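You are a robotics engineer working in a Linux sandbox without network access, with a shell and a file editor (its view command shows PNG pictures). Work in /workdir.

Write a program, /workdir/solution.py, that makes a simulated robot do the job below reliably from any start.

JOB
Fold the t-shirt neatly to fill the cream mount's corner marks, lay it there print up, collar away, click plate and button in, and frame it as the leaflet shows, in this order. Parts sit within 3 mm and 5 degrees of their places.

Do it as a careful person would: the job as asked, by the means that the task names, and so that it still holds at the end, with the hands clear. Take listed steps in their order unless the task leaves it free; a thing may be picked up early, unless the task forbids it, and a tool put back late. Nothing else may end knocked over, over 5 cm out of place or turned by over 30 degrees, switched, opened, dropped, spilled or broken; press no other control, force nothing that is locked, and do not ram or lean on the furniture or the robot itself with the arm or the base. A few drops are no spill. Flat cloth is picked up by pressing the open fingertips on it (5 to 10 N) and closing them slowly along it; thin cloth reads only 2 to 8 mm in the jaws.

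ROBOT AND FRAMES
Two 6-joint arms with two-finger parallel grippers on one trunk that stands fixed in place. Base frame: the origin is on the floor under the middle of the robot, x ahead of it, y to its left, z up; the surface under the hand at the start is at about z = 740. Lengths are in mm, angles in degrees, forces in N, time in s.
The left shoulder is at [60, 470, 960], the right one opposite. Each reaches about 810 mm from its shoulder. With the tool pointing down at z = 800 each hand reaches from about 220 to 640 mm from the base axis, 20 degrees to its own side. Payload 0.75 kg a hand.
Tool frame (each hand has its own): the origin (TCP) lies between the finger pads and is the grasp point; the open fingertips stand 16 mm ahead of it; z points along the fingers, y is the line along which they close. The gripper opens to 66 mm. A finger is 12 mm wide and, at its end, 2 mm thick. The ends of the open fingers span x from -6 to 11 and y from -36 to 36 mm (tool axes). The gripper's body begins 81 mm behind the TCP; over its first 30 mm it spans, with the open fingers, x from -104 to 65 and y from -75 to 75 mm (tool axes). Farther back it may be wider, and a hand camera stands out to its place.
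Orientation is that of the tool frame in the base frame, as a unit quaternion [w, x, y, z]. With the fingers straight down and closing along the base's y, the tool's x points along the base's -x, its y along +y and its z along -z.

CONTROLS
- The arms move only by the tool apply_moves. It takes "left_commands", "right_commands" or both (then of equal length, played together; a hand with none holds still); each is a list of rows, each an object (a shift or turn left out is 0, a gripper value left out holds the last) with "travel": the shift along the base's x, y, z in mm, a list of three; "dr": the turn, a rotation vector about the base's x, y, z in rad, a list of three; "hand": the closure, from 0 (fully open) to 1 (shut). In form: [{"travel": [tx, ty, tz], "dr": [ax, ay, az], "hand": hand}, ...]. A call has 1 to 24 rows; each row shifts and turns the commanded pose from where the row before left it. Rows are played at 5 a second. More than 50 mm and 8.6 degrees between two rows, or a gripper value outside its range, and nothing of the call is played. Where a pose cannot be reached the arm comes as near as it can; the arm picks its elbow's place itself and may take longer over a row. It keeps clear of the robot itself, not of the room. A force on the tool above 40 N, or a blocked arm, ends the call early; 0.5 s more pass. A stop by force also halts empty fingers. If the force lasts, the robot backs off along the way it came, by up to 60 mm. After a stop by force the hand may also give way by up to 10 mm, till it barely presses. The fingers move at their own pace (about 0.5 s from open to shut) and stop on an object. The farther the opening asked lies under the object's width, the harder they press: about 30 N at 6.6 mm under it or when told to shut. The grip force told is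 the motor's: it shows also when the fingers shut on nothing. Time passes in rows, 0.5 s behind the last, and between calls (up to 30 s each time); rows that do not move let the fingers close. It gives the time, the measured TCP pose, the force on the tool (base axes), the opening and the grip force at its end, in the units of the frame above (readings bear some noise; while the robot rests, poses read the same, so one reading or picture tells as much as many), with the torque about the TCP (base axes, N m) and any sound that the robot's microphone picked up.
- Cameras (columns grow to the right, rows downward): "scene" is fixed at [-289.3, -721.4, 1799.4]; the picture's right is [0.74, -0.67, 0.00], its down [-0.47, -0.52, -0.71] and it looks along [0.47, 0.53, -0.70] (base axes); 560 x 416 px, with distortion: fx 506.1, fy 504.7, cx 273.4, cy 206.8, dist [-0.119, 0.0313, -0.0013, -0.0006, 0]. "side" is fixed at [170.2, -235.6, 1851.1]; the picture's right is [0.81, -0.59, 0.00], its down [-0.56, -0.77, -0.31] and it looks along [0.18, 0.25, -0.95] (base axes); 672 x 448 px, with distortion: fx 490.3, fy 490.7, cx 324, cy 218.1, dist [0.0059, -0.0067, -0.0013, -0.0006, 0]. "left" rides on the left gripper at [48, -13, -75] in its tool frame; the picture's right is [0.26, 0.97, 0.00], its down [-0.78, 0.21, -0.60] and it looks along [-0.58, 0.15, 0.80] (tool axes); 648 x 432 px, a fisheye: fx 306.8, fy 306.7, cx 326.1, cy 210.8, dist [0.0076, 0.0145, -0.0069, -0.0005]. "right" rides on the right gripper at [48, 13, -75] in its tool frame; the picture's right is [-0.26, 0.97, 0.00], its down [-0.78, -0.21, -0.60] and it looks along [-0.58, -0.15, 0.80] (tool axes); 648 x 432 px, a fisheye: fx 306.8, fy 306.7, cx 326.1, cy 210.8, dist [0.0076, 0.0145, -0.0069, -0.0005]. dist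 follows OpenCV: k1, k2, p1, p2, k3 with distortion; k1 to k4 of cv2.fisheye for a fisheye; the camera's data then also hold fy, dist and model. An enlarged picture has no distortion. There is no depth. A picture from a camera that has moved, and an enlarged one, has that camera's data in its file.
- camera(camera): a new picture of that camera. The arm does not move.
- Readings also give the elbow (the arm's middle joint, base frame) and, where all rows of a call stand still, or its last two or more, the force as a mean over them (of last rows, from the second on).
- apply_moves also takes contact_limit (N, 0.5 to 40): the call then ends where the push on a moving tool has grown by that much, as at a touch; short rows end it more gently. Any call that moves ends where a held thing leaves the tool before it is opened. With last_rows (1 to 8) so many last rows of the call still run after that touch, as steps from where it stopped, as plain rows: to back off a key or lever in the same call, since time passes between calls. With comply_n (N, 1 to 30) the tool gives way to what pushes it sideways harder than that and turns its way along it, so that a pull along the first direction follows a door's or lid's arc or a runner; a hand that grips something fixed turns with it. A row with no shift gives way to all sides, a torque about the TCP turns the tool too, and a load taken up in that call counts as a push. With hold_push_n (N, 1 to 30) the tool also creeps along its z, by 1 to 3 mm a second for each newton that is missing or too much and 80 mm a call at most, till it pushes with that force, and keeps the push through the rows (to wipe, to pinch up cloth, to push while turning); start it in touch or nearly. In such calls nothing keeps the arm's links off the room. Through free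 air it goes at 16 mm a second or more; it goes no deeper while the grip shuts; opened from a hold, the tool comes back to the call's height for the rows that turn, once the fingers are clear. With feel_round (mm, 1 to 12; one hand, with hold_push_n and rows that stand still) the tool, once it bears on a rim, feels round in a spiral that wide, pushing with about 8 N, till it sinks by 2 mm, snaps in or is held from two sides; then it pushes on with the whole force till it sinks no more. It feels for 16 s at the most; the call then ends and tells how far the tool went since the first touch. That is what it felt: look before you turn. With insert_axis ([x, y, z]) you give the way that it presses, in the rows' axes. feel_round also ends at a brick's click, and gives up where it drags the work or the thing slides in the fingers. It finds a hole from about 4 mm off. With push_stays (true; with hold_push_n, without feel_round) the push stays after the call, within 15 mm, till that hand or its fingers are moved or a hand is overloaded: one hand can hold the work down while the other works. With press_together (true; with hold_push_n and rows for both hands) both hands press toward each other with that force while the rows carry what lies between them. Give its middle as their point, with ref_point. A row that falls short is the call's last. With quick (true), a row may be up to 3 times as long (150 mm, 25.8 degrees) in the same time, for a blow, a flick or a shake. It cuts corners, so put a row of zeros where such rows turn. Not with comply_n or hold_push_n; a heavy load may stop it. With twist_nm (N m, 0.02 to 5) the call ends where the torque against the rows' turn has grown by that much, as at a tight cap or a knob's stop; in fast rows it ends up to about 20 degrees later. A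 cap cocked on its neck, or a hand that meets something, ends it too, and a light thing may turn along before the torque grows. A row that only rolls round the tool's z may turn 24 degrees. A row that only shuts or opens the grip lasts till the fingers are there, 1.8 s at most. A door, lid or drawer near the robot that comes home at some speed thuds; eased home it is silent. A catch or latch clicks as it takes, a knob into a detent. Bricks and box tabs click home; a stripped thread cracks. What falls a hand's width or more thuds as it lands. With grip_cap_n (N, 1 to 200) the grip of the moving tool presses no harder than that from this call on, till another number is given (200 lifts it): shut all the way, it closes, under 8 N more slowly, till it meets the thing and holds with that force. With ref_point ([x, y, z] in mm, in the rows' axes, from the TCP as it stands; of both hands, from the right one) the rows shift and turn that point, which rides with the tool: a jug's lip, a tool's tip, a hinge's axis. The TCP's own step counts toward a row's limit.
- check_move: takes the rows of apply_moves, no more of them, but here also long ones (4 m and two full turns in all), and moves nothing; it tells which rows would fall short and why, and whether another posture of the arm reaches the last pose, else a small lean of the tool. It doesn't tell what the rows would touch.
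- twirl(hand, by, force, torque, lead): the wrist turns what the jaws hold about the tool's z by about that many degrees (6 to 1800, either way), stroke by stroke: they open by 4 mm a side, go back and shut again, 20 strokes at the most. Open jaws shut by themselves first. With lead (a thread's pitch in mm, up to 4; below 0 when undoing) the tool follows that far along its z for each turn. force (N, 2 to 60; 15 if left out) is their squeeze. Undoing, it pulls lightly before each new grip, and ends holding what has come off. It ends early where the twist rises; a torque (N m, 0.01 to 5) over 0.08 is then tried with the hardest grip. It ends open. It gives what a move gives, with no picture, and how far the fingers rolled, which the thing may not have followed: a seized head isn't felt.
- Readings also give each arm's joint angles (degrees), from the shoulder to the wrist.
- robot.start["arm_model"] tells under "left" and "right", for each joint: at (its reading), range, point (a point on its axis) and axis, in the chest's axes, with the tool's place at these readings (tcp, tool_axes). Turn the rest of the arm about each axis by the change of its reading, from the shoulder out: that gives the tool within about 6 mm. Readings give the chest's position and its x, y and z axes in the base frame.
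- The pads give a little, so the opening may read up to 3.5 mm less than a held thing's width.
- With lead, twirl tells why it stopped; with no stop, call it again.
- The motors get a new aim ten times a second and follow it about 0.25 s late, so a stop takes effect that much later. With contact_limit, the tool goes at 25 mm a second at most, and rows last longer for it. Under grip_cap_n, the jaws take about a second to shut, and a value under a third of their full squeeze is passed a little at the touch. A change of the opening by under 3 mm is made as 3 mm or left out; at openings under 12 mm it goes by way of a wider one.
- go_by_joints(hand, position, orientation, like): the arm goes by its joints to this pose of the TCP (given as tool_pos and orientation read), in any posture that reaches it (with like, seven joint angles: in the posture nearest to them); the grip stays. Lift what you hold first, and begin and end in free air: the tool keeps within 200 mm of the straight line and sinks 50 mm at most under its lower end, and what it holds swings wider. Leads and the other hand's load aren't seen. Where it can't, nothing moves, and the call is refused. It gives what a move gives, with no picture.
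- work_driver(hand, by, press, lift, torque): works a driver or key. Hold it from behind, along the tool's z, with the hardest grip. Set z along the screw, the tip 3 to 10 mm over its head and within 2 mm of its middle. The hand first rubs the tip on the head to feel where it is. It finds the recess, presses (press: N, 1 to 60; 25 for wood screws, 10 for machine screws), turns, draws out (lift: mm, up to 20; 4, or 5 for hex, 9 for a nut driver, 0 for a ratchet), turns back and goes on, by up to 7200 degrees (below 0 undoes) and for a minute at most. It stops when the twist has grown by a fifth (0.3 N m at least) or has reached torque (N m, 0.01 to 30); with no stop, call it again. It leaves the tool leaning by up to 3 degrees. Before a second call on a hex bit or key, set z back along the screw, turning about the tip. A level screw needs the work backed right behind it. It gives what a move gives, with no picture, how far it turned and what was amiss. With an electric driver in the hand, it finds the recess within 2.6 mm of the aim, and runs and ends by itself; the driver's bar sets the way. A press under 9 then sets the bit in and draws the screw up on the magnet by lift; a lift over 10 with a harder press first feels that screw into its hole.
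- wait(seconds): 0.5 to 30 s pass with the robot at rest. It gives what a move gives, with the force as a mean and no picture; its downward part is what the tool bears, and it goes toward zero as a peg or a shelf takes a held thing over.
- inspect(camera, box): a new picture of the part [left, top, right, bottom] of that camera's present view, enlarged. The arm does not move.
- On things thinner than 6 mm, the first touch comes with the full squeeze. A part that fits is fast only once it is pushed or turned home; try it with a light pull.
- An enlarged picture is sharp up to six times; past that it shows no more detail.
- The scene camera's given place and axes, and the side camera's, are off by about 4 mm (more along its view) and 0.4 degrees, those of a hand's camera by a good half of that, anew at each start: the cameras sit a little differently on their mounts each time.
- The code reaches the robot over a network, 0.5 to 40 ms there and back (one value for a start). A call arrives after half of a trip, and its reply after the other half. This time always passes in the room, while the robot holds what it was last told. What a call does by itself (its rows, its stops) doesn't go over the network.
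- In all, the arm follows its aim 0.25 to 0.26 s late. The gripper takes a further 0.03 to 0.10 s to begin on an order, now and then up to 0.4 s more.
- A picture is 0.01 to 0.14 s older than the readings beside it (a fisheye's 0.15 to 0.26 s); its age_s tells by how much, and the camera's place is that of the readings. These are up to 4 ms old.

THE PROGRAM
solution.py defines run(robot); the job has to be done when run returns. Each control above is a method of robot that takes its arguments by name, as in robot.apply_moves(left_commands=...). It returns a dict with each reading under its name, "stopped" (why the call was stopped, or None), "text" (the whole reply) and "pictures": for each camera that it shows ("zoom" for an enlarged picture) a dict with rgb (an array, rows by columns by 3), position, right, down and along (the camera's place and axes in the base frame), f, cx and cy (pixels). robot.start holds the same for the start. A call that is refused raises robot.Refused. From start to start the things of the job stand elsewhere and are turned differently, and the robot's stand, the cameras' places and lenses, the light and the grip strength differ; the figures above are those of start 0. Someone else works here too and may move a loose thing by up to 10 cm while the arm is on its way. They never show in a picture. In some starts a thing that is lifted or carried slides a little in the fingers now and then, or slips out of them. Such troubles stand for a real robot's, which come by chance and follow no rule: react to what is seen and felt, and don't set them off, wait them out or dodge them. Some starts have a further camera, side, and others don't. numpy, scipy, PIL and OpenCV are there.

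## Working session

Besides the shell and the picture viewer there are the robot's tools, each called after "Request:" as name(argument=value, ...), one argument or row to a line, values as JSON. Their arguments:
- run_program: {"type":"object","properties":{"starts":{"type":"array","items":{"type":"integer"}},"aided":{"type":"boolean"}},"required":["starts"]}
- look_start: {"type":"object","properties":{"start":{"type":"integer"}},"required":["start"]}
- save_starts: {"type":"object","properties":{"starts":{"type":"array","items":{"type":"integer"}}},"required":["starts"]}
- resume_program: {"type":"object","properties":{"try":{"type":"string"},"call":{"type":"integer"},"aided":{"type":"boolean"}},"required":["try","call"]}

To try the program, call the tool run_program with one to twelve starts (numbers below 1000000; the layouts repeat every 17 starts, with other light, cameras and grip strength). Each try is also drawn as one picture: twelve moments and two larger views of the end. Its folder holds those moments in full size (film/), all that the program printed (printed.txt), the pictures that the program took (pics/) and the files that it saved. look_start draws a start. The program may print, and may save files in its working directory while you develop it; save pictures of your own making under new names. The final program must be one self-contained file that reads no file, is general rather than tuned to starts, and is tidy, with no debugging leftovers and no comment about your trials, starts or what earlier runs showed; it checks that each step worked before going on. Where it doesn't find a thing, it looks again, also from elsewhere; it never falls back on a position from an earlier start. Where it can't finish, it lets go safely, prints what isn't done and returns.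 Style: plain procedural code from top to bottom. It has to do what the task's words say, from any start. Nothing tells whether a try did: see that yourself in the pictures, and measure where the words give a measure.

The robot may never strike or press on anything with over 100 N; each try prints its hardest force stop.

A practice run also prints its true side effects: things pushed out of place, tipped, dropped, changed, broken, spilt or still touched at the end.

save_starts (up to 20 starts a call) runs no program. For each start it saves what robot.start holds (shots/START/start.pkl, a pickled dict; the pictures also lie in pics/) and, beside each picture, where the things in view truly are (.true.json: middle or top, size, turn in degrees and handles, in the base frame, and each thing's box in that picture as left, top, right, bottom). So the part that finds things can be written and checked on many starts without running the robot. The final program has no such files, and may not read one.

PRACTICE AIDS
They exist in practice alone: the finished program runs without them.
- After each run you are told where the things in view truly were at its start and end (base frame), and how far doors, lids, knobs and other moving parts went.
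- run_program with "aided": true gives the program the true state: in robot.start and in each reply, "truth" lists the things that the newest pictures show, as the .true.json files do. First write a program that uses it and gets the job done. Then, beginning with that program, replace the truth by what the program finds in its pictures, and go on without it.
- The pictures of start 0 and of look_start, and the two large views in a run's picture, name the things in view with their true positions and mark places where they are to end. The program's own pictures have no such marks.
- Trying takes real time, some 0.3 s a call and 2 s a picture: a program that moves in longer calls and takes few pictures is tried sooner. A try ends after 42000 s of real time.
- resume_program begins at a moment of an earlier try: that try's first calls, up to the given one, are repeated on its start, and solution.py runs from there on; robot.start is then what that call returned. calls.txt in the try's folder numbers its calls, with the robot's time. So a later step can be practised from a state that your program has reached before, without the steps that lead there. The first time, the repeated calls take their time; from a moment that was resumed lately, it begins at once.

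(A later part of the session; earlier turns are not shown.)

```bash
cd /workdir; cat dev/p_7fold.py dev/p_8run.py
```

```text
# ---------------------------------------------------------------- handling cloth

TRAIL, BEND = 100.0, 70.0


def level_grip(hand, point, yaw):
    """An attitude near this yaw that reaches a point with both fingertips level."""
    outward = bearing(hand, point)
    for share in np.linspace(0, 1, 7):
        turned = yaw + share * (nearest(outward, yaw) - yaw)
        for lean in range(0, 46 if share == 1 else 21, 2):
            R = attitude(turned, lean * heading(nearest(turned, outward)))
            if spare_reach(hand, point, R) > 12:
                return R
    return R


def holds_cloth(*hands, least=0.8):
    return all(least < gap(h) < 20 for h in hands)


def touching(point, R, opening):
    """Where the fingertips' middle is when their lowest corner rests on a point."""
    rise = max(3 * R[2, 0], -8.7 * R[2, 0]) + opening / 2 * abs(R[2, 1])
    return point + rise * UP - level(R[:, 0], 0) * (3 - 12 * np.clip(R[2, 0], -0.33, 0.33))


def pinch(spots, opening, thickness=3, push=7, drift=0):
    """Pinches up cloth. spots gives by hand a point on the surface under it, an attitude and the way into the cloth.

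    With a drift that way, the outer finger does most of the closing.
    """
    for attempt in range(3):
        def tips(width, rise, **options):
            return {h: way(touching(point + (4 * attempt + drift * (width == 0)) * inward, R, width) + rise * UP, R, width, **options)
                    for h, (point, R, inward) in spots.items()}

        move([tips(opening, 30 if attempt else 90), tips(opening, thickness + 12)])
        settle(*spots, within=2.5, degrees=1.5, rounds=2)
        move([tips(opening, thickness / 2, rows=2), tips(opening, thickness / 2, push=push - 1, rows=2),
              tips(0, thickness / 3, push=push, rows=4), tips(0, thickness / 3, push=push - 1, rows=2)])
        say('pinch', [(h, aim_of(h), tip_of(h) - aim_of(h), round(force(h)[2]), gap(h)) for h in spots])
        move([{h: way(tip_of(h) + 16 * UP + (10 - drift / 2) * inward, rows=2) for h, (_, _, inward) in spots.items()}])
        spots = {h: spot for h, spot in spots.items() if not holds_cloth(h, least=min(thickness / 4, 1.8))}
        if not spots:
            return True
        push += 2
    return False


def release(*hands, opening=30, away=None):
    """Opens the fingers and draws them out of the cloth."""
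    away = away or {h: 0 * UP for h in hands}
    move([{h: way() for h in hands}, {h: way(opening=opening) for h in hands},
          {h: way(aim_of(h) + away[h] - 30 * S.aim[h][1][:, 2], speed=100) for h in hands}])


def swing(ends, heights, n, speed):
    """Carries what the hands hold over to their end poses in pointed arcs, which do not drag the cloth. False if it slips."""
    legs = [{h: way(S.aim[h][0] + s * (tip - S.aim[h][0]) + (1 - abs(2 * s - 1)) * heights[h] * UP,
                    turn(s * rotvec(R @ S.aim[h][1].T)) @ S.aim[h][1], speed=speed) for h, (tip, R) in ends.items()}
            for s in (1 - np.cos(np.linspace(0, np.pi, n + 1)[1:])) / 2]
    return move(legs) and holds_cloth(*ends)


def draw_heap(heap):
    """Drags the heap by its sleeve tip, off what lies under it and till the left hand can reach its hem corner."""
    shift = next((shift for shift in np.arange(60, 400, 10)[:, None] * heading(100)
                  if norm((heap.corner + shift - shoulder('left'))[:2]) < 640), 150 * heading(130))
    point = heap.sleeve + heap.R @ vec(-10, -14, 0)
    end = level(point + shift + 40 * unit(shift), TABLE + 14)
    frame_beyond(end[1] + 25)
    hand = min(HANDS, key=lambda h: max(norm((each - shoulder(h))[:2]) for each in (point, end)))
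    if pinch({hand: (point, level_grip(hand, point, nearest(heap.yaw + 45, bearing(hand, point))), heading(heap.yaw - 130))}, 26):
        go(hand, way(end, speed=150))
    release(hand)
    stand_back(hand)


def scooping(point, inward):
    """An attitude of the right hand with its outer finger well below the inner one, so that it gets under an edge."""
    leant = [within_reach('right', point, attitude(angle_of(inward) - 90, side * inward)) for side in range(30, -1, -5)]
    R = next((each for each in leant if spare_reach('right', point, each) > 8 and each[2, 2] < -0.64), leant[-1])
    return next((each for each in (R @ about_up(spin) for spin in range(40)) if each[2, 1] > 0.45), R @ about_up(40))


def take_corner(heap):
    """Takes the hem corner that sticks out of the heap in the left hand. False if the heap has been moved or the pinch fails."""
    corner = heap.corner + heap.R @ vec(10, -9, 0)
    R = level_grip('left', corner, heap.yaw - 65)
    go('left', way(corner + 90 * UP, R, 36))
    return (not has_moved(heap) and pinch({'left': (corner, R, heading(heap.yaw - 50))}, 36)
            and go('left', way(corner + 25 * UP + 15 * heading(heap.yaw + 117), attitude(heap.yaw - 60, 38 * heading(heap.yaw - 62))))
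            and holds_cloth('left'))


def scoop_corner(heap):
    """Takes the hem corner on top of the heap in the right hand.

    A thick grip holds the sleeve under it too, a thin one hardly anything; both are given up.
    """
    inward, depth = heading(heap.yaw + 73), 0
    for _ in range(4):
        start, end = (on_shirt(heap, 70.5, -140, 766 - 4.5 * depth) + (inset + 3 * depth) * inward for inset in (8, 14))
        R = scooping(end, inward)
        go('right', way(start + 70 * UP - 20 * inward, R, 38 + 3 * depth), way(start + 35 * UP))
        settle('right', within=2, degrees=2, rounds=2)
        go('right', way(start, speed=80), way(end), way(opening=0, rows=3), way(rows=2))
        say('scoop', depth, tip_of('right') - aim_of('right'), gap('right'))
        if 1.5 < gap('right') < 3.25 and go('right', way(end + 50 * UP)) and holds_cloth('right'):
            return
        depth += -0.8 if gap('right') > 3.25 else 1 - gap('right') / 3
        go('right', way(opening=30, rows=2), way(aim_of('right') - 21 * inward + 10 * UP, speed=80))


def over_lane(hand, x, y, z, lean, speed=240):
    """A waypoint ahead of the table's edge and to the hand's own side of the line that the shirt is laid along."""
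    return way(vec(S.edge + x, S.lane + SIDE[hand] * y, z), attitude(0, (lean, -SIDE[hand] * lean)), speed=speed)


def lay_out(span):
    """Lifts the shirt by its hem corners and lays it toward the robot, so that it lies face down, collar away. False if it slips."""
    y = span / 2
    stations = ((147, 90, 950, 20), (177, y, 1130, 20), (292, y, 1100, 20), (302, y, 1070, 20),
                (217, y, 950, 12), (127, y, 840, 4), (27, y, 765, 0), (12, y, 752, 0, 60))
    return move([{h: over_lane(h, *station) for h in HANDS} for station in stations]) and holds_cloth(*HANDS)


def lay_out_alone(hand):
    """Lays the shirt out by one hem corner: trails it till the other corner hangs just over its place, then lays the hem over sideways."""
    arc = [(45, 240 * np.sin(angle) - 105, 752 + 228 * np.cos(angle), 20 * np.cos(angle), 150) for angle in np.radians(range(0, 91, 15))]
    go(hand, *[over_lane(hand, *station) for station in [(200, 20, 1150, 20), (280, -20, 1110, 20), (200, -60, 1020, 20), *arc]])


def pinch_hem(shirt, hand, side):
    """Pinches up the hem's corner on one side, and leans out of the other hand's way."""
    corner = farthest(shirt.line, on_shirt(shirt, 25, 115 * side), shirt.R @ vec(-1, side, 0), 85)
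    point = level(corner + shirt.R @ vec(14, -11 * side, 0))
    point[0] = max(point[0], S.mount[0] - 219, 255)
    R = level_grip(hand, point, nearest(angle_of(shirt.R[:, 0]), bearing(hand, point)))
    pinch({hand: (point, R, shirt.R @ unit(vec(1, -side, 0)))}, 24)
    go(hand, way(R=attitude(0, (5, -22 * SIDE[hand]))))


def pinch_both(shirt):
    for h in HANDS:
        pinch_hem(shirt, h, SIDE[h])


def trail(hand, point, thickness=3):
    """Hangs the shirt by one point and lays it aslant. A hem corner then sticks out, which the other hand takes."""
    other = HANDS[hand == 'left']
    say('UNTWIST', hand)
    if pinch({hand: (point, level_grip(hand, point, -27 * SIDE[hand]), -heading(63 * SIDE[hand]))}, 26, thickness):
        stations = ((200, 80, 950, 20), (150, 20, 1170, 20), (40, -75, 1160, 25, 120), (40, -75, 1130, 25, 30), (325, 125, 800, 20, 180))
        go(hand, way(level(aim_of(hand), 900)), *[over_lane(hand, *station) for station in stations])
    say('trailed', gap(hand))
    release(hand)
    stand_back(hand)
    pinch_hem(find_loose(), other, SIDE[other])


def untwist(shirt):
    """Trails a twisted shirt by the sleeve that sticks out farthest."""
    hand = max(HANDS, key=lambda h: ((shirt.line - fold_zone()) @ heading(63 * SIDE[h])).max())
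    outward = heading(63 * SIDE[hand])
    trail(hand, level(farthest(shirt.line, fold_zone(), outward, np.inf) - 12 * outward))


def hang_by_sleeves(shirt):
    """Lifts the shirt by both sleeves and lays it away from the robot, which brings its side seams to its edges. Then takes its hem."""
    spots = {}
    for h in HANDS:
        s, d = widest(shirt, SIDE[h], 170, 330)
        point = on_shirt(shirt, s, SIDE[h] * (d - 11))
        spots[h] = (point, level_grip(h, point, -15 * SIDE[h]), vec(0, -SIDE[h], 0))
    say('SLEEVES')
    if pinch(spots, 24):
        stations = ((230, 150, 900, 20), (110, 162, 1100, 15), (20, 162, 1080, 10, 120), (20, 162, 1030, 10, 50), (300, 162, 762, 15, 180))
        move([{h: over_lane(h, *station) for h in HANDS} for station in stations])
    say('hung', gap('left'), gap('right'))
    release(*HANDS, opening=24)
    stand_back(*HANDS)
    pinch_both(find_loose())


def take_hem():
    """Takes the heap by its hem corners; by the left one at least."""
    for _ in range(4):
        heap = clear_way()
        if take_corner(heap):
            return scoop_corner(heap)
        release('left')
        stand_back('left')
    raise Stuck('the hem could not be taken')


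def lay_down(span):
    """Lays out the shirt that the hands hold, and lets it go. False if only one hand held it to the end."""
    by_both = holds_cloth(*HANDS) and lay_out(span)
    if by_both:
        release(*HANDS, opening=24)
    else:
        holder, other = sorted(HANDS, key=holds_cloth, reverse=True)
        say('ALONE', holder, gap('left'), gap('right'))
        release(other)
        stand_back(other)
        if holds_cloth(holder):
            lay_out_alone(holder)
        release(holder, opening=24)
    stand_back(*HANDS)
    return by_both


def spread_shirt(span):
    """Lays out the shirt that the hands hold. Gives it as it lies flat, face down and collar away; till it does, it is taken again.

    If it lies face up or turned, one hand takes the hem corner that belongs on its side.
    If the first try ends in a tangle, the right hand has most likely caught a sleeve too, and the left one takes its corner alone.
    """
    S.watched = fold_zone()
    for attempt in range(20):
        if not lay_down(214 if attempt else span):
            pinch_both(find_loose())
            continue
        shirt = find_laid()
        rumpled, face = np.percentile(shirt.misses, 90), -1 if shows_print(on_shirt(shirt, 250, 0)) else 1
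        turned = face < 0 or shirt.R[0, 0] < 0.85
        if not turned and rumpled < 12 + attempt / 2:
            return shirt
        frame_beyond(shirt.line[:, 1].max() + 30)
        if turned and rumpled < 32:
            hand = min(HANDS, key=lambda h: norm(on_shirt(shirt, 0, 126 * face * SIDE[h]) - shoulder(h)))
            say('TURNED', face, hand)
            pinch_hem(shirt, hand, face * SIDE[hand])
        elif face > 0 and rumpled < 54 and shirt.line[:, 0].max() > S.edge + 250:
            hang_by_sleeves(find_loose())
        elif attempt == 0:
            pinch_hem(find_loose(), 'left', 1)
        else:
            untwist(shirt)
    raise Stuck('the shirt could not be spread out')


def draw_crease(hand, shirt, side):
    """A curled sleeve has slack: carries it farther in by as much as the hand's camera shows the crease too far out."""
    s = (aim_of(hand) - shirt.origin) @ shirt.R[:, 0]
    c = picture(hand)
    m = chart(c, on_shirt(shirt, s - 25, side * 75, TABLE + 6), (25, 30), 1.0, shirt.R)
    excess = 105 - 60 * green(m.rgb).mean() - FOLD
    say('crease', hand, round(excess, 1), keep('crease', c) and '')
    if excess > 2:
        go(hand, way(aim_of(hand) - side * min(2 * excess, 28) * shirt.R[:, 1], speed=60), way())


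def fold_in(shirt, side, grips, crease):
    """Folds one side of the shirt in. grips tells by hand how far from the hem and from the middle it is taken."""
    yaw, inward = angle_of(shirt.R[:, 0]), -side * shirt.R[:, 1]
    spots, ends, heights = {}, {}, {}
    for h, (s, d) in grips.items():
        point = on_shirt(shirt, s, side * d)
        R = level_grip(h, point, yaw - side * 15 * (s > 100))
        spots[h], heights[h] = (point, R, inward), 0.85 * (d - crease)
        ends[h] = (on_shirt(shirt, s + 4 * (s > 100), side * (2 * crease - d), TABLE + 18), R)
    pinch(spots, 24)
    holders = [h for h in grips if holds_cloth(h)]
    if holders and swing({h: ends[h] for h in holders}, heights, 6, 140):
        for h in holders:
            if grips[h][0] > 200:
                draw_crease(h, shirt, side)
    release(*grips, opening=22, away={h: 6 * inward for h in grips})
    stand_back(*grips)


def fold_sides(shirt):
    """Folds each side in, the nearer hand at the sleeve and the other near the hem, as near as the robot's body lets it."""
    for near, far, folded in (('left', 'right', ['left']), ('right', 'left', HANDS)):
        side = SIDE[near]
        sleeve = min(widest(shirt, side, 212, 270)[0], 235)
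        s, d = hem_corner(shirt, side)
        hem = max(s + 14, 286 - on_shirt(shirt, 0, side * d)[0])
        fold_in(shirt, side, {h: (s, side_edge(shirt, s, side) - 11) for h, s in ((near, sleeve), (far, hem))}, FOLD + 7.5)
        follow(shirt, folded)


def mend_sides(shirt):
    """Folds in what still sticks out at the sides."""
    for h in 2 * HANDS:
        s, d = widest(shirt, SIDE[h], 8, 310)
        if d > FOLD + 18:
            say('MEND', h, round(s), round(d))
            fold_in(shirt, SIDE[h], {h: (max(s, 18), d - 9)}, np.interp(d, (115, 140), (FOLD - 8, FOLD + 5)))
            follow(shirt, HANDS)


def fold_in_half(shirt):
    """Folds the collar end over onto the hem, a shoulder in each hand. If one slips, the other lays it back."""
    lengths = (shirt.line - shirt.origin) @ shirt.R[:, 0]
    hem, collar = np.percentile(lengths, 3), lengths.max()
    s = collar - 36
    askew = np.diff([side_edge(shirt, each, 1) - side_edge(shirt, each, -1) for each in (s, hem + 25)])[0] / 2
    spots, ends = {}, {}
    for h in HANDS:
        d = SIDE[h] * (side_edge(shirt, s, SIDE[h]) - 9)
        point = on_shirt(shirt, s, d)
        outward = bearing(h, point)
        spots[h] = (point, within_reach(h, point - 15 * UP, attitude(outward, 22 * heading(outward))), -shirt.R @ unit(vec(1, SIDE[h], 0)))
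        ends[h] = (on_shirt(shirt, hem + 28, d + askew, TABLE + 22), attitude(-SIDE[h] * 100, (0, -SIDE[h] * 29)))
    say('half', round(hem), round(collar), round(askew))
    if pinch(spots, 26, 8) and not swing(ends, dict.fromkeys(HANDS, 125), 10, 180):
        say('SLIPPED')
        height = 0.4 * norm((aim_of('left') - spots['left'][0])[:2]) - (aim_of('left')[2] - TABLE) / 2
        swing({h: (point + 14 * UP + 8 * shirt.R[:, 0], R) for h, (point, R, _) in spots.items()}, dict.fromkeys(HANDS, max(height, 0)), 10, 180)
    release(*HANDS, opening=26, away={h: shirt.R @ vec(-6, 4 * SIDE[h], 0) for h in HANDS})
    stand_back(*HANDS)


def tuck_in(shirt, packet):
    """Pushes a sleeve that has slipped out at a side of the packet back between its layers. Gives the packet as it then lies."""
    for _ in range(3):
        if not 18 < packet.width - 2 * MARKS[1] < 45:
            break
        shirt.line = packet.line
        (s, d), hand = max(((widest(shirt, SIDE[h], 10, 170), h) for h in HANDS), key=lambda each: each[0][1])
        R = leaning(angle_of(-SIDE[hand] * shirt.R[:, 1]), 25)
        start, end = (touching(on_shirt(shirt, s, SIDE[hand] * each, TABLE + 2.5), R, 36) for each in (d + 14, FOLD - 4))
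        say('TUCK', hand, round(s), round(d))
        go(hand, way(start + 70 * UP, R, 36), way(start + 14 * UP))
        settle(hand, within=2.5)
        go(hand, way(start, speed=60), way(end + 2 * UP, speed=40), way(), way(start + 10 * UP, speed=80))
        stand_back(hand)
        packet = find_packet(on_shirt(shirt, 85, 0, TABLE + 9), 0)
    return packet


def fold_up(shirt):
    """Folds the flat shirt's sides in and then its collar end onto its hem. Gives the packet."""
    fold_sides(shirt)
    for _ in range(3):
        mend_sides(shirt)
        fold_in_half(shirt)
        packet = find_packet(on_shirt(shirt, 85, 0, TABLE + 9), 0)
        if packet.length < 2 * MARKS[0] + 30:
            return tuck_in(shirt, packet)
        follow(shirt, HANDS)
    return packet


def tow_route(axle, goal):
    """Places and headings of a hand that leads the packet, which trails it like a cart, round two bends till it faces the robot."""
    far = goal[0] + BEND
    first = min(axle[1] - goal[1] - BEND, far - axle[0])
    return [(vec(far - radius, y, TABLE + 45) + radius * heading(angle + 90) + TRAIL * heading(angle), angle)
            for radius, y, start in ((first, axle[1] - first, 0), (BEND, goal[1] + BEND, -90)) for angle in np.linspace(start, start - 90, 13)]


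def tow_to_mount(packet):
    """Draws the packet by its fold onto the mount, with half a turn. Where it slips, it is taken again."""
    lead = packet.length / 2 - 8
    route = tow_route(packet.middle + vec(lead - TRAIL, 0, 0), on_mount(TRAIL + 8 - lead, -4))
    for _ in range(4):
        ahead = heading(packet.yaw)
        point = level(packet.middle + (packet.length / 2 - 1) * ahead)
        point[2] = ground_under(point)[0]
        there = (pinch({'right': (point, level_grip('right', point, packet.yaw + 90), -ahead)}, 36, 12, drift=12)
                 and go('right', *[way(place, attitude(angle + 88), speed=140) for place, angle in route],
                        way(on_mount(-lead, 0, BOARD + 15), attitude(-90), speed=60)) and holds_cloth('right'))
        at = tip_of('right')
        release('right', opening=18, away={'right': vec(-4, 0, 0)})
        stand_back('right')
        if there or norm((at - on_mount(-lead, 0))[:2]) < 25:
            return
        say('SLIPPED')
        route = route[np.argmin([norm(place - at) for place, _ in route]):]
        packet = find_packet(level(at - lead * heading(route[0][1]), TABLE + 9), route[0][1])
    raise Stuck('the shirt did not get to the mount')


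def nudge(packet, gain):
    """Slides the packet to the middle of the marks and turns it square, under the spread fingertips.

    Its layers give, so the hand goes farther by a gain.
    """
    start = level(packet.middle, BOARD + 11)
    end, R, push = start + gain * level(S.mount - start, 0), level_grip('right', start, 0), 2 + 3 * gain
    go('right', way(start + 70 * UP, R, 66), way(start + 25 * UP))
    settle('right', within=2)
    go('right', way(start, speed=60), way(push=push, rows=2),
       way(end, about_up(-gain * packet.yaw) @ R, push=push, speed=50, rows=5), way(push=push, rows=2))
    say('nudged', tip_of('right') - aim_of('right'))
    go('right', way(end + 50 * UP, speed=100))
    stand_back('right')


def square_up(within):
    """Sees to it that the packet lies in the corner marks, within so many mm and half as many degrees if it can. Gives it."""
    gain, before = 1.1, np.inf
    for attempt in range(6):
        packet = find_packet(on_mount(0, 0, BOARD + 9), 0)
        say('laid', laid())
        off = max(norm((packet.middle - S.mount)[:2]), 2 * abs(packet.yaw))
        if off < max(within, 3 * attempt + 1):
            return packet
        gain, before = gain + 0.6 * (off > 0.7 * before), off
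        nudge(packet, gain)
    raise Stuck('the shirt does not lie in the corner marks')


def fills_marks(packet):
    return abs(vec(packet.length, packet.width) - 2 * MARKS).max() < 24


def fold_onto_mount():
    """Folds the shirt and lays it in the corner marks. If it does not fill them, it is hung by a shoulder and folded anew."""
    take_hem()
    say('caught', caught())
    for span in (244, 214, 214):
        packet, shoulder_at = fold_up(spread_shirt(span)), vec(-50, -40, 0)
        if fills_marks(packet):
            S.watched = S.mount
            tow_to_mount(packet)
            packet, shoulder_at = square_up(6), -shoulder_at
            if fills_marks(packet) and shows_print(on_mount(0, 0, BOARD + 25)):
                S.shirt_laid = True
                return
        say('REDO')
        S.watched = fold_zone()
        trail('right', level(packet.middle + shoulder_at, ground_under(packet.middle)[0] + 8), 6)
    raise Stuck('the shirt could not be folded neatly')


def clear_way():
    """Moves frame, plate and button from where the shirt is to be folded. Gives the heap, ready to be taken.

    A part that does not show may lie under the heap, which is then drawn aside.
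    """
    S.edge, S.lane = max(S.mount[0] - 225, 270), np.clip(0, S.mount[1] + 240, S.mount[1] + 420)
    for _ in range(4):
        frame_beyond(S.lane + 175)
        parked, heap = all([park_part(name) for name in HOLES]), find_heap()
        if parked and norm((heap.corner - shoulder('left'))[:2]) < 665:
            return heap
        if heap.sleeve[1] < S.mount[1] + 520:
            draw_heap(heap)
    raise Stuck('the shirt is out of reach' if parked else 'plate or button was not found')


# ---------------------------------------------------------------- the job

def let_go():
    """Sets down whatever the hands still hold and takes them out of the way."""
    for h in HANDS:
        if S.opening[h] == 0 and gap(h) > 0.8:
            go(h, way(level(aim_of(h), TABLE + 10), speed=100), contact_limit=8)
        go(h, way(opening=max(gap(h) + 12, 30), rows=3))
    stand_back(*HANDS)


def run(given):
    begin(given)
    to_do = ['fold the shirt onto the mount', 'click the plate in', 'click the button in', 'set the frame']
    try:
        calibrate()
        fold_onto_mount()
        to_do.pop(0)
        for name in ('plate', 'button'):
            click_in(name)
            to_do.pop(0)
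        square_up(16)
        set_frame()
        print('Done.')
    except (Stuck, robot.Refused) as trouble:
        print('Not done: %s (%s).' % (', '.join(to_do), trouble))
        let_go()
```

Request:
run_program(
  starts=[576,577,579,580,585,589,595,598],
)

```text
start 576: the program ran to its end; ended at 494 s after 262 calls; force stops 0; side effects: none; picture: runs/079_start576/film.png
truly, at the start (base frame, mm): yellow baby t-shirt middle [501.0, -27.0, 763.0], its own corners (two of the hem, then the upper outer ends) [[560.0, -72.0, 775.0], [409.0, -84.0, 742.0], [480.0, 68.0, 741.0], [579.0, -53.0, 767.0]], the middle of its top edge [571.0, -68.0, 742.0], 25% lying open; open box frame middle [515.0, 319.0, 764.0], turned -91.0 degrees; keepsake plate middle [286.0, -33.0, 748.0], turned -102.0 degrees; keepsake button middle [300.0, -129.0, 748.0], turned 156.0 degrees; peg holder middle [283.0, -303.0, 744.0], turned -90.0 degrees
truly, at the end (base frame, mm): yellow baby t-shirt middle [438.0, 15.0, 747.0], its own corners (two of the hem, then the upper outer ends) [[267.0, -105.0, 743.0], [269.0, 111.0, 746.0], [483.0, 136.0, 741.0], [490.0, -140.0, 741.0]], the middle of its top edge [589.0, 25.0, 742.0], 85% lying open; open box frame middle [430.0, 365.0, 764.0], turned -89.0 degrees; keepsake plate middle [418.0, -553.0, 748.0], turned 167.0 degrees; keepsake button middle [502.0, -479.0, 749.0], turned 100.0 degrees

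start 577: the program ran to its end; ended at 192 s after 113 calls; force stops 0; side effects: none; picture: runs/079_start577/film.png
truly, at the start (base frame, mm): yellow baby t-shirt middle [513.0, 73.0, 763.0], its own corners (two of the hem, then the upper outer ends) [[569.0, 24.0, 775.0], [417.0, 23.0, 742.0], [499.0, 169.0, 741.0], [588.0, 41.0, 767.0]], the middle of its top edge [579.0, 28.0, 742.0], 25% lying open; open box frame middle [556.0, 330.0, 764.0], turned 105.0 degrees; keepsake plate middle [515.0, -100.0, 748.0], turned 8.0 degrees; keepsake button middle [336.0, -375.0, 748.0], turned 160.0 degrees; peg holder middle [333.0, -252.0, 744.0], turned -90.0 degrees
truly, at the end (base frame, mm): yellow baby t-shirt middle [449.0, 7.0, 747.0], its own corners (two of the hem, then the upper outer ends) [[278.0, -101.0, 745.0], [282.0, 115.0, 762.0], [513.0, 114.0, 741.0], [493.0, -151.0, 746.0]], the middle of its top edge [607.0, 9.0, 742.0], 85% lying open; open box frame middle [556.0, 330.0, 764.0], turned 105.0 degrees; keepsake plate middle [468.0, -501.0, 748.0], turned -5.0 degrees; keepsake button middle [336.0, -375.0, 748.0], turned 160.0 degrees

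start 579: the program ran to its end; ended at 248 s after 150 calls; force stops 0; side effects: none; picture: runs/079_start579/film.png
truly, at the start (base frame, mm): yellow baby t-shirt middle [513.0, 73.0, 763.0], its own corners (two of the hem, then the upper outer ends) [[569.0, 24.0, 775.0], [417.0, 22.0, 742.0], [499.0, 168.0, 741.0], [588.0, 41.0, 767.0]], the middle of its top edge [579.0, 28.0, 742.0], 25% lying open; open box frame middle [546.0, 376.0, 764.0], turned -80.0 degrees; keepsake plate middle [593.0, -114.0, 748.0], turned -100.0 degrees; keepsake button middle [363.0, -365.0, 748.0], turned 170.0 degrees; peg holder middle [333.0, -253.0, 744.0], turned -90.0 degrees
truly, at the end (base frame, mm): yellow baby t-shirt middle [444.0, -12.0, 746.0], its own corners (two of the hem, then the upper outer ends) [[269.0, -121.0, 754.0], [278.0, 112.0, 742.0], [525.0, 121.0, 741.0], [492.0, -144.0, 749.0]], the middle of its top edge [593.0, -25.0, 742.0], 88% lying open; open box frame middle [546.0, 376.0, 764.0], turned -80.0 degrees; keepsake plate middle [470.0, -502.0, 748.0], turned 175.0 degrees; keepsake button middle [363.0, -365.0, 748.0], turned 170.0 degrees

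start 580: the program ran to its end; ended at 251 s after 152 calls; force stops 0; side effects: none; picture: runs/079_start580/film.png
truly, at the start (base frame, mm): yellow baby t-shirt middle [536.0, 28.0, 763.0], its own corners (two of the hem, then the upper outer ends) [[577.0, -33.0, 775.0], [430.0, 4.0, 742.0], [546.0, 125.0, 741.0], [601.0, -21.0, 767.0]], the middle of its top edge [589.0, -32.0, 742.0], 25% lying open; open box frame middle [466.0, 253.0, 764.0], turned -93.0 degrees; keepsake plate middle [317.0, -222.0, 748.0], turned 51.0 degrees; keepsake button middle [371.0, -127.0, 748.0], turned -29.0 degrees; peg holder middle [333.0, -353.0, 744.0], turned -90.0 degrees
truly, at the end (base frame, mm): yellow baby t-shirt middle [447.0, -4.0, 746.0], its own corners (two of the hem, then the upper outer ends) [[279.0, -110.0, 742.0], [279.0, 118.0, 756.0], [503.0, 150.0, 741.0], [518.0, -128.0, 741.0]], the middle of its top edge [601.0, -5.0, 742.0], 87% lying open; open box frame middle [478.0, 332.0, 764.0], turned -90.0 degrees; keepsake plate middle [469.0, -605.0, 748.0], turned -18.0 degrees; keepsake button middle [550.0, -533.0, 749.0], turned -85.0 degrees

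start 585: the program ran to its end; ended at 713 s after 345 calls; force stops 0; side effects: none; picture: runs/079_start585/film.png
truly, at the start (base frame, mm): yellow baby t-shirt middle [507.0, -26.0, 763.0], its own corners (two of the hem, then the upper outer ends) [[551.0, -85.0, 775.0], [403.0, -55.0, 742.0], [513.0, 71.0, 741.0], [574.0, -73.0, 767.0]], the middle of its top edge [562.0, -85.0, 742.0], 25% lying open; open box frame middle [484.0, 310.0, 764.0], turned -67.0 degrees; keepsake plate middle [329.0, -140.0, 748.0], turned -120.0 degrees; keepsake button middle [292.0, -430.0, 748.0], turned 155.0 degrees; peg holder middle [283.0, -303.0, 744.0], turned -90.0 degrees
truly, at the end (base frame, mm): yellow baby t-shirt middle [433.0, 7.0, 747.0], its own corners (two of the hem, then the upper outer ends) [[254.0, -117.0, 746.0], [264.0, 124.0, 750.0], [484.0, 130.0, 741.0], [487.0, -149.0, 741.0]], the middle of its top edge [595.0, 2.0, 742.0], 87% lying open; open box frame middle [426.0, 384.0, 764.0], turned -91.0 degrees; keepsake plate middle [422.0, -553.0, 748.0], turned 167.0 degrees; keepsake button middle [292.0, -430.0, 748.0], turned 155.0 degrees

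start 589: the program ran to its end; ended at 230 s after 139 calls; force stops 0; side effects: none; picture: runs/079_start589/film.png
truly, at the start (base frame, mm): yellow baby t-shirt middle [513.0, 73.0, 763.0], its own corners (two of the hem, then the upper outer ends) [[569.0, 24.0, 775.0], [417.0, 23.0, 742.0], [499.0, 169.0, 741.0], [588.0, 41.0, 767.0]], the middle of its top edge [579.0, 28.0, 742.0], 25% lying open; open box frame middle [545.0, 365.0, 764.0], turned 120.0 degrees; keepsake plate middle [546.0, -116.0, 748.0], turned 103.0 degrees; keepsake button middle [344.0, -137.0, 748.0], turned 35.0 degrees; peg holder middle [333.0, -252.0, 744.0], turned -90.0 degrees
truly, at the end (base frame, mm): yellow baby t-shirt middle [445.0, 3.0, 746.0], its own corners (two of the hem, then the upper outer ends) [[269.0, -117.0, 747.0], [277.0, 122.0, 760.0], [520.0, 117.0, 741.0], [526.0, -132.0, 741.0]], the middle of its top edge [601.0, 1.0, 742.0], 87% lying open; open box frame middle [545.0, 365.0, 764.0], turned 120.0 degrees; keepsake plate middle [471.0, -503.0, 748.0], turned -5.0 degrees; keepsake button middle [551.0, -428.0, 749.0], turned -9.0 degrees

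start 595: the program ran to its end; ended at 294 s after 239 calls; force stops 0; side effects: none; picture: runs/079_start595/film.png
truly, at the start (base frame, mm): yellow baby t-shirt middle [451.0, 34.0, 763.0], its own corners (two of the hem, then the upper outer ends) [[493.0, -27.0, 775.0], [345.0, 9.0, 742.0], [461.0, 131.0, 741.0], [516.0, -15.0, 767.0]], the middle of its top edge [504.0, -27.0, 742.0], 25% lying open; open box frame middle [417.0, 362.0, 764.0], turned -8.0 degrees; keepsake plate middle [308.0, -364.0, 749.0], turned -121.0 degrees; keepsake button middle [310.0, -100.0, 748.0], turned 101.0 degrees; peg holder middle [233.0, -252.0, 744.0], turned -90.0 degrees
truly, at the end (base frame, mm): yellow baby t-shirt middle [435.0, 213.0, 760.0], its own corners (two of the hem, then the upper outer ends) [[494.0, 166.0, 770.0], [344.0, 141.0, 742.0], [422.0, 335.0, 746.0], [513.0, 186.0, 768.0]], the middle of its top edge [507.0, 167.0, 742.0], 27% lying open; open box frame middle [380.0, 469.0, 764.0], turned -89.0 degrees; keepsake plate middle [308.0, -364.0, 749.0], turned -121.0 degrees; keepsake button middle [185.0, -46.0, 748.0], turned 104.0 degrees
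STUCK plate or button was not found

start 598: the program ran to its end; ended at 189 s after 108 calls; force stops 0; side effects: none; picture: runs/079_start598/film.png
truly, at the start (base frame, mm): yellow baby t-shirt middle [463.0, 123.0, 763.0], its own corners (two of the hem, then the upper outer ends) [[519.0, 74.0, 775.0], [367.0, 72.0, 742.0], [449.0, 218.0, 741.0], [538.0, 91.0, 767.0]], the middle of its top edge [529.0, 78.0, 742.0], 25% lying open; open box frame middle [541.0, 405.0, 764.0], turned -4.0 degrees; keepsake plate middle [396.0, -79.0, 749.0], turned 90.0 degrees; keepsake button middle [275.0, -337.0, 748.0], turned -88.0 degrees; peg holder middle [283.0, -203.0, 744.0], turned -90.0 degrees; leaflet middle [783.0, 54.0, 873.0], turned -92.0 degrees
truly, at the end (base frame, mm): yellow baby t-shirt middle [439.0, 51.0, 745.0], its own corners (two of the hem, then the upper outer ends) [[263.0, -77.0, 744.0], [270.0, 158.0, 750.0], [503.0, 158.0, 741.0], [509.0, -87.0, 741.0]], the middle of its top edge [596.0, 54.0, 742.0], 91% lying open; open box frame middle [541.0, 405.0, 764.0], turned -4.0 degrees; keepsake plate middle [418.0, -453.0, 748.0], turned 3.0 degrees; keepsake button middle [275.0, -337.0, 748.0], turned -88.0 degrees
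```

```bash
cd /workdir; tools/t; tools/seq 79; cat runs/079_start595/printed.txt | cut -c1-220 | head -90
```

```text
2092 lines; longest 145
576 113.6 STOP#114 Al 96.5 Ul Ar 56.5 Ur Al 15.8 T-1l Al 14.6
577 83.3 Al 9.6
579 87.3 Al 26.4 SLEEVES 7.9
580 78.9 Al 8.3
585 78.6 Al 77.9 Ur Al 47.3 Ur Al 61. Ur Al 57.2 Ul Ar 51.3 SLEEVES 12.2 T-1l Al 12.7
589 78.2 Al 8.7
595 STUCK
598 78.1 Al 6.
STUCK plate or button was not found
```

```bash
cd /workdir; cat dev/p_4parts.py
```

```text
# ---------------------------------------------------------------- plate and button

HOLES = {'plate': [(-119, 20), (-119, -20)], 'button': [(119, 0)]}
PARKING = {'plate': [(-40, -255), (-10, -340)], 'button': [(40, -180), (30, -290)]}
WIDTH = {'plate': 20.0, 'button': 24.0}
SPOT = {'plate': spot_label, 'button': spot_button}
CARRY = PART_TOP + 30
PAD_MIDDLE = 3.5
YAWS = sorted(range(-150, 151, 15), key=abs)


def hold_of(hand, thing):
    """A thing's pose as it rides with the hand."""
    tip, R = pose(hand)
    return SimpleNamespace(top=(thing.top - tip) @ R, R=R.T @ thing.R)


def bring(hold, top, R):
    """Fingertips and attitude that give the held thing this pose."""
    Q = R @ hold.R.T
    return top - Q @ hold.top, Q


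def carried(hand, hold):
    tip, R = pose(hand)
    return SimpleNamespace(top=tip + R @ hold.top, R=R @ hold.R)


def handiest(tip, attitudes):
    """The first of some attitudes in which the right hand reaches a point, or the nearest that it can do."""
    return within_reach('right', tip, max(attitudes, key=lambda R: min(spare_reach('right', tip, R), 14)))


def leaning(yaw, lean):
    return attitude(yaw, lean * heading(yaw))


def seat(name):
    """Where the part's top is when it sits in its holes."""
    return on_mount(*np.mean(HOLES[name], 0), BOARD + PART_HEIGHT)


def at_seat(name, part):
    off = part.top - seat(name)
    return norm(off[:2]) < 8 and -7 < off[2] < {'plate': 4.5, 'button': 2.5}[name] and tilt_of(part) < 14


def parking(name):
    """Where the part's top is when it stands on the table to the right of the mount, clear of the other one."""
    others = [place for other, place in S.seen.items() if other != name]
    return max((on_mount(x, y, PART_TOP) for x, y in PARKING[name]), key=lambda p: min([75] + [norm(p - each) for each in others]))


def look_for(spot):
    """Outline of a part on or round the mount, or None. After the fixed cameras the right hand's looks too."""
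    centres = [on_mount(-20, y, PART_TOP) for y in (-180, 200, 500)]
    for camera in fixed_cameras():
        for centre in centres:
            line = spot(view(camera, centre, 220), centre, 220)
            if line is not None:
                return line
    for centre in centres[:2]:
        outward = bearing('right', centre)
        go('right', way(level(centre - 50 * heading(outward), 980), attitude(outward), 66), way())
        line = spot(picture('right'), centre, 220)
        if line is not None:
            return line
    stand_back('right')
    return None


def close_look(spot, near):
    """An enlarged picture of a part by the right hand's camera and the part's outline in it, or None."""
    c = picture('right')
    line = spot(c, near, 130, 0.6)
    if line is None:
        return None
    near = box_round(line).middle
    c = enlarged('right', c, near, 42)
    line = spot(c, near, 42, 0.25)
    return None if line is None else (c, line)


def sight_part(name, near):
    """Pose of a part that lies under the right hand, or None. Close over the mount, only the button's far rim shows well."""
    seen = close_look(SPOT[name], near)
    if seen is None or name == 'plate':
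        return seen and sight_plate(*seen)
    c, line = seen
    far = [heading(angle) for angle in angle_of(seat(name) - c['position']) + np.arange(-90, 91, 6)]
    part = fit_button(c, tangent_planes(c, line, far), seat(name) - PART_HEIGHT / 2 * UP, np.eye(3), vec(20, 20, 12))
    return part if at_seat(name, part) and part.cost < 2 else sight_button(c, line)


def sight_held(name, hold):
    """The part's pose in the right hand, measured anew if it shows. The pads square the plate and hide the button's sides."""
    if name == 'plate':
        across = vec(0, np.sign(hold.R[1, 1]), 0)
        lengthwise = unit(hold.R[:, 0] * (1, 0, 1))
        hold = SimpleNamespace(top=hold.top, R=np.c_[lengthwise, across, np.cross(lengthwise, across)])
    guess = carried('right', hold)
    seen = close_look(SPOT[name], guess.top)
    if seen is None:
        return hold
    c, line = seen
    if name == 'plate':
        part = fit_solid([(c['position'], line[::3])], off_box(LABEL), 0, guess.top, guess.R, np.repeat([5, 0.1], 3), 0.2)
    else:
        ends = [pose('right')[1] @ heading(angle) for angle in np.r_[-40:41:5, 140:221:5]]
        part = fit_button(c, tangent_planes(c, line, ends), middle_of(guess), guess.R, vec(9, 9, 1.5))
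    say('held', name, hold.top, hold_of('right', part).top, np.degrees(rotvec(hold_of('right', part).R @ hold.R.T)), true_part(name, part))
    return hold_of('right', part) if norm(part.top - guess.top) < 15 else hold


def sight_from_side(hold):
    """How the button has turned between the right hand's fingers, seen by the left hand's camera too. None if it is lost."""
    place = level(parking('button'), CARRY - 6)
    toward = bearing('left', place)
    stand = shoulder('left') + 540 * heading(toward)
    if not carry_part('button', place, attitude(toward)):
        return None
    go('left', way(level(stand, 710 + 0.45 * norm((place - stand)[:2])), leaning(toward, 12), 66), way())
    middle, R = middle_of(carried('right', hold)), pose('right')[1]
    views = []
    for hand, span, spreads in (('left', 65, vec(6, 6, 6)), ('right', 40, vec(9, 9, 3))):
        c = picture(hand)
        axes = square_to(c['position'], middle)
        c = enlarged(hand, c, middle, 32, axes)
        m = chart(c, middle, 30, 0.2, axes)
        lines = outlines(m, opened(closed(blue(m.rgb), 5), 15))
        ahead = unit(np.cross(R[:, 1], axes[:, 2]))
        ways = [turn(np.radians(angle) * axes[:, 2]) @ ahead * sign for angle in range(-span, span + 1, 5) for sign in (1, -1)]
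        views += [(c, tangent_planes(c, line, ways), spreads) for line in lines[:1]]
    stand_back('left')
    if len(views) < 2:
        return hold
    fits = [[fit_button(c, normals, middle, R @ attitude() @ turn([0, angle, 0]), spreads) for c, normals, spreads in views]
            for angle in np.radians(np.arange(-180, 180, 1.5))]
    above = min(fits, key=lambda each: each[0].cost + each[1].cost / 2)[1]
    say('side', round(turned_by(hold)), round(turned_by(hold_of('right', above))), hold_of('right', above).top, round(tilt_of(above)), true_part('button', above))
    return hold_of('right', above)


def turned_by(hold):
    """How far the hand has to lean forward to hold the button upright."""
    return angle_of(-hold.R[::-2, 2])


def grip_on(name, part):
    """Fingertips and attitude for a grip across the part, deeper on one that has tipped and leaning the way it has to come back."""
    outward, yaw, tilt = bearing('right', part.top), angle_of(np.cross(part.R[:, 1], UP)), tilt_of(part)
    tip = middle_of(part) - (7.5 if 20 < tilt < 140 else 3.5) * UP
    if name == 'plate':
        R = handiest(tip, [attitude(nearest(yaw, outward), -np.clip(tilt - 8, 0, 30) * unit(level(part.R[:, 2], 0)))])
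    else:
        lean = max(11 - 0.8 * tilt, -36 if norm(part.top - parking(name)) < 50 else -15)
        turns = [(outward + each, 1) for each in YAWS] if tilt < 20 or tilt > 140 else [(yaw, 1), (yaw + 180, -1)]
        R = handiest(tip, [leaning(each, sign * share * lean) for share in (1, 0.6, 0.3) for each, sign in turns
                           if abs(nearest(each, outward, 360) - outward) < 160])
    return tip - PAD_MIDDLE * R[:, 0], R


def holds_part(name):
    return abs(gap('right') - WIDTH[name] + 1) < 3.5


def hover(tip, R):
    go('right', way(level(aim_of('right'), max(aim_of('right')[2], 820))), way(tip - 70 * R[:, 2], R, 46), way())


def hover_over(name, line):
    """Brings the right hand over a part's outline, following the part if it moves. Gives its pose, or None.

    A tipped button may roll: it is waited for, or if it creeps on steadily, met on its way.
    """
    top, yaw = long_way(line)
    part, steps = SimpleNamespace(top=top, R=about_up(yaw)), []
    for _ in range(12):
        tip, R = grip_on(name, part)
        hover(tip, R)
        before, part = part, sight_part(name, part.top)
        if part is None:
            return None
        S.seen[name] = part.top
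        steps.append(level(part.top - before.top, 0))
        say('part', name, part.top - S.mount, round(tilt_of(part)), round(angle_of(np.cross(part.R[:, 1], UP))), true_part(name, part))
        if np.degrees(norm(rotvec(grip_on(name, part)[1] @ R.T))) > 35:
            continue
        if norm(steps[-1]) < (1.6 if name == 'button' and 20 < tilt_of(part) < 140 else 20):
            break
        if len(steps) > 2 and norm(steps[-1]) < 7 and norm(steps[-1] - steps[-2]) < 1.6:
            return SimpleNamespace(top=part.top + 2.5 * steps[-1], R=part.R)
    return part


def tip_plate_over(middle, over, R):
    """One finger pushes the plate from its side over onto its pegs."""
    beside = middle + 12 * over - PAD_MIDDLE * R[:, 0] + 22 * (over @ R[:, 1]) * R[2, 1] * UP
    go('right', way(beside + 15 * UP, opening=50))
    settle('right')
    go('right', way(beside - 10 * UP, speed=60), way(), way(beside + 22 * over, speed=25))


def turn_plate_over(plate):
    """Takes the plate that lies on its back to its parking place, and there turns it end over end till it tips onto its pegs."""
    place = level(parking('plate'), TABLE + 2)
    yaw = bearing('right', place) + 70
    if take_part('plate', plate) and carry_part('plate', place + 15 * UP, attitude(yaw)):
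        settle('right')
        go('right', way(place, speed=30), way())
        far_end = level(tip_of('right') - (PAD_MIDDLE + 32) * heading(yaw), TABLE + 5)
        grip, R = 57 * heading(yaw) - 2 * UP, leaning(yaw, -37)
        go('right', way(opening=40, rows=3), way(place + 25 * UP), way(far_end + grip + 22 * UP, R))
        settle('right')
        go('right', way(far_end + grip, speed=45), way(), way(opening=0), way(rows=4))
        if holds_part('plate'):
            go('right', *[way(far_end + 10 * UP + Q @ R.T @ grip, Q) for Q in (leaning(yaw, lean) for lean in np.linspace(-37, 72, 8))])
            settle('right', degrees=1.5)
            go('right', way(aim_of('right') - 12 * UP, speed=30), way())
            say('turned', tip_of('right') - aim_of('right'), round(tilt_of(SimpleNamespace(R=-pose('right')[1]))), gap('right'))
    leave_part('plate')


def right_plate(middle):
    """If the plate lies on its side or back under the right hand, turns it onto its pegs. False if it is not seen so."""
    for again in (False, True):
        seen = close_look(spot_flank, level(middle, ground_under(middle)[0] + WIDTH['plate']))
        if seen is None:
            return False
        middle, yaw = long_way(seen[1])
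        R = within_reach('right', middle, attitude(nearest(yaw, bearing('right', middle))))
        if not again:
            hover(middle, R)
    plate = sight_pegs_up(seen[0], middle, yaw)
    if plate:
        turn_plate_over(plate)
    else:
        tip_plate_over(middle, peg_side(seen[0], middle, yaw), R)
    return True


def rake_in(line):
    """Draws a part that lies too far out for a good grip toward the right shoulder, by its farthest end."""
    outward = heading(bearing('right', line.mean(0)))
    end = level(0.8 * line[np.argmax(line @ outward)] + 0.2 * line.mean(0), TABLE + 6)
    R = within_reach('right', end + 14 * outward, attitude(angle_of(outward)))
    hover(end + 20 * UP, R)
    go('right', way(end + 14 * outward + 25 * UP, opening=10), way(end + 14 * outward, speed=50), way(end - 60 * outward, speed=50))


def find_part(name):
    """Brings the right hand over a part that is fit to be taken. Gives its pose, or None if it is not to be seen."""
    in_vain = 0
    for _ in range(8):
        line = look_for(SPOT[name])
        if line is None and name == 'plate':
            line = look_for(spot_flank)
        if line is None or in_vain == 2:
            break
        if norm((line.mean(0) - shoulder('right'))[:2]) > 672:
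            say('RAKE')
            rake_in(line)
        else:
            part = hover_over(name, line)
            if part:
                return part
            in_vain += not (name == 'plate' and right_plate(line.mean(0)))
        stand_back('right')
    return None


def take_part(name, part):
    """Picks a part up with the right hand. Gives its pose in the hand, or None."""
    tip, R = grip_on(name, part)
    go('right', way(tip - 48 * R[:, 2], R, WIDTH[name] + 13))
    home_in('right', tip - 19 * R[:, 2], R, 1.0)
    go('right', way(aim_of('right') + 19 * R[:, 2], speed=45), way())
    say('down', (tip_of('right') - tip) @ R, tip_of('right')[2].round(1), np.degrees(R[:2, 2]))
    go('right', way(opening=0), way(rows=4))
    hold = hold_of('right', part)
    if holds_part(name):
        go('right', way(aim_of('right') + 12 * UP, speed=40), way(level(aim_of('right'), CARRY), speed=100), way())
    if holds_part(name):
        return sight_from_side(hold) if name == 'button' else sight_held(name, hold)
    say('MISSED', gap('right'))
    go('right', way(opening=45), way(aim_of('right') + 60 * UP))
    return None


def standing(name, hold, place, yaw):
    """Fingertips and attitude that stand the held part at a place, or turn it as far upright as the hand can lean."""
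    if name == 'plate':
        R = within_reach('right', place, about_up(yaw) @ hold.R.T)
    else:
        R = handiest(place, [leaning(bearing('right', place) + each, np.clip(turned_by(hold), -36, 40)) for each in YAWS])
    axis = R @ hold.R[:, 2]
    below = max(WIDTH[name] / 2 * norm(axis[:2]) + PART_HEIGHT / 2 * abs(axis[2]), (PART_HEIGHT / 2 + PEG) * axis[2])
    return place + (below - PART_HEIGHT - PEG) * UP - R @ middle_of(hold), R


def carry_part(name, tip, R):
    """Carries the held part over to a pose, round the shirt or above it. False if it is lost on the way."""
    height = max(CARRY, tip[2]) + 14 * (aim_of('right')[1] > S.mount[1] + 150)
    return go('right', way(level(aim_of('right'), height)), way(level(tip, height), R), way(tip), way()) and holds_part(name)


def leave_part(name):
    go('right', way(opening=WIDTH[name] + 2), way(opening=WIDTH[name] + 11, rows=2), way(),
       way(aim_of('right') + 14 * UP, speed=60), way(aim_of('right') + 48 * UP, speed=120), way(opening=40))


def put_down(name, hold):
    """Stands the held part on the table, to the right of the mount."""
    place = parking(name)
    tip, R = standing(name, hold, place, bearing('right', place) + 180 * (hold.R[0, 0] > 0))
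    if carry_part(name, tip + 15 * UP, R):
        home_in('right', tip + 4 * UP, R, 2)
        go('right', way(aim_of('right') - 6 * UP, speed=15), way(rows=2))
        say('stood', (tip_of('right') - tip), np.degrees(R[:2, 2]))
    leave_part(name)


def park_part(name):
    """Sees to it that a part stands upright, out of the shirt's way. False if it is not to be seen."""
    for _ in range(9):
        part = find_part(name)
        x, y, _ = part.top - S.mount if part else (0, 0, 0)
        clear = part and (tilt_of(part) < 15 or name == 'plate') and (y < -170 or y < -108 and x < -90)
        hold = part and not clear and take_part(name, part)
        if hold:
            put_down(name, hold)
        elif holds_part(name):
            leave_part(name)
        stand_back('right')
        if clear or not part:
            return bool(part)
    raise Stuck('the %s could not be put aside' % name)


def peck(tip, R):
    """Presses the held part lightly down at a place. Gives the height that the fingertips come to."""
    home_in('right', tip + 3.5 * UP, R)
    say('at', (tip_of('right') - S.goal)[:2])
    go('right', way(aim_of('right') - 3.5 * UP, speed=18), way(aim_of('right') - 9 * UP, push=2, rows=3), way(push=2))
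    say('try', tip_of('right') - S.goal, S.clicks)
    return tip_of('right')[2]


def well_held(hold):
    """Whether the part's pegs point along the fingers and stand out far enough for setting it in."""
    return abs(hold.R[1, 2]) < 0.14 and -14 < turned_by(hold) < 32 and hold.top[2] > -12.5


def set_in(name, hold):
    """Feels the held part's pegs into their holes and leaves it there. False if they did not go in."""
    place = seat(name) + PEG * UP
    for _ in range(2):
        tip, R = standing(name, hold, place, -90)
        hole = max((on_mount(*each) for each in HOLES[name]), key=lambda each: each @ R[:, 0])
        if not carry_part(name, tip + level(hole - place - 41 * R[:, 0], 24), R):
            return False
        hold, seen = sight_held(name, hold), find_hole(picture('right'), hole)
        say('hole', None if seen is None else (seen - hole)[:2], np.degrees(R[:2, 2]))
        tip, R = standing(name, hold, place if seen is None else place + seen - hole, -90)
        say('goal', setattr(S, 'goal', tip.copy()))
        go('right', way(tip + 20 * UP, R))
        heights = [peck(tip + vec(0, 7, 0), R)]
        for radius, count in ((0, 1), (1.4, 6), (2.7, 12)):
            for angle in np.arange(count) * 360 / count:
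                board = np.median(heights[-3:])
                heights.append(peck(level(tip, board + 0.5) + radius * heading(angle), R))
                if not holds_part(name):
                    return False
                if heights[-1] < board - 2.4:
                    go('right', way(tip_of('right')))
                    leave_part(name)
                    return True
    return False


def sits_in(name):
    """Where the part's top is, if the right hand's camera shows it upright in its holes; else None."""
    place = seat(name)
    part = sight_part(name, place)
    say('placed', name, part and (part.top - place, round(tilt_of(part), 1), round(angle_of(part.R[:, 0]), 1), round(getattr(part, 'cost', 0), 1), true_part(name, part)))
    return level(part.top, place[2]) if part and at_seat(name, part) else None


def press_home(top, clicks):
    """Presses on a part with the shut fingertips, harder each time, till it has clicked."""
    R = S.aim['right'][1]
    tip = top - PAD_MIDDLE * level(R[:, 0], 0)
    for push in (17, 23, 29):
        go('right', way(tip + 16 * UP, opening=0))
        home_in('right', tip + 6 * UP, R, 1.5)
        go('right', way(aim_of('right') - 6 * UP, speed=30), way(push=push, rows=5), way(push=push, rows=3), way(rows=2))
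        say('pressed', push, tip_of('right') - tip, S.clicks - clicks)
        if S.clicks > clicks:
            break
    go('right', way(tip + 20 * UP, speed=100), way(tip + 45 * UP, opening=40), way())


def click_in(name):
    for _ in range(10):
        clicks, part = S.clicks, find_part(name)
        hold = part and take_part(name, part)
        top = sits_in(name) if hold and well_held(hold) and set_in(name, hold) else None
        if top is not None:
            press_home(top, clicks)
            if S.clicks > clicks and sits_in(name) is not None:
                return stand_back('right')
        elif hold and holds_part(name):
            put_down(name, hold)
        stand_back('right')
    raise Stuck('the %s did not click in' % name)
```

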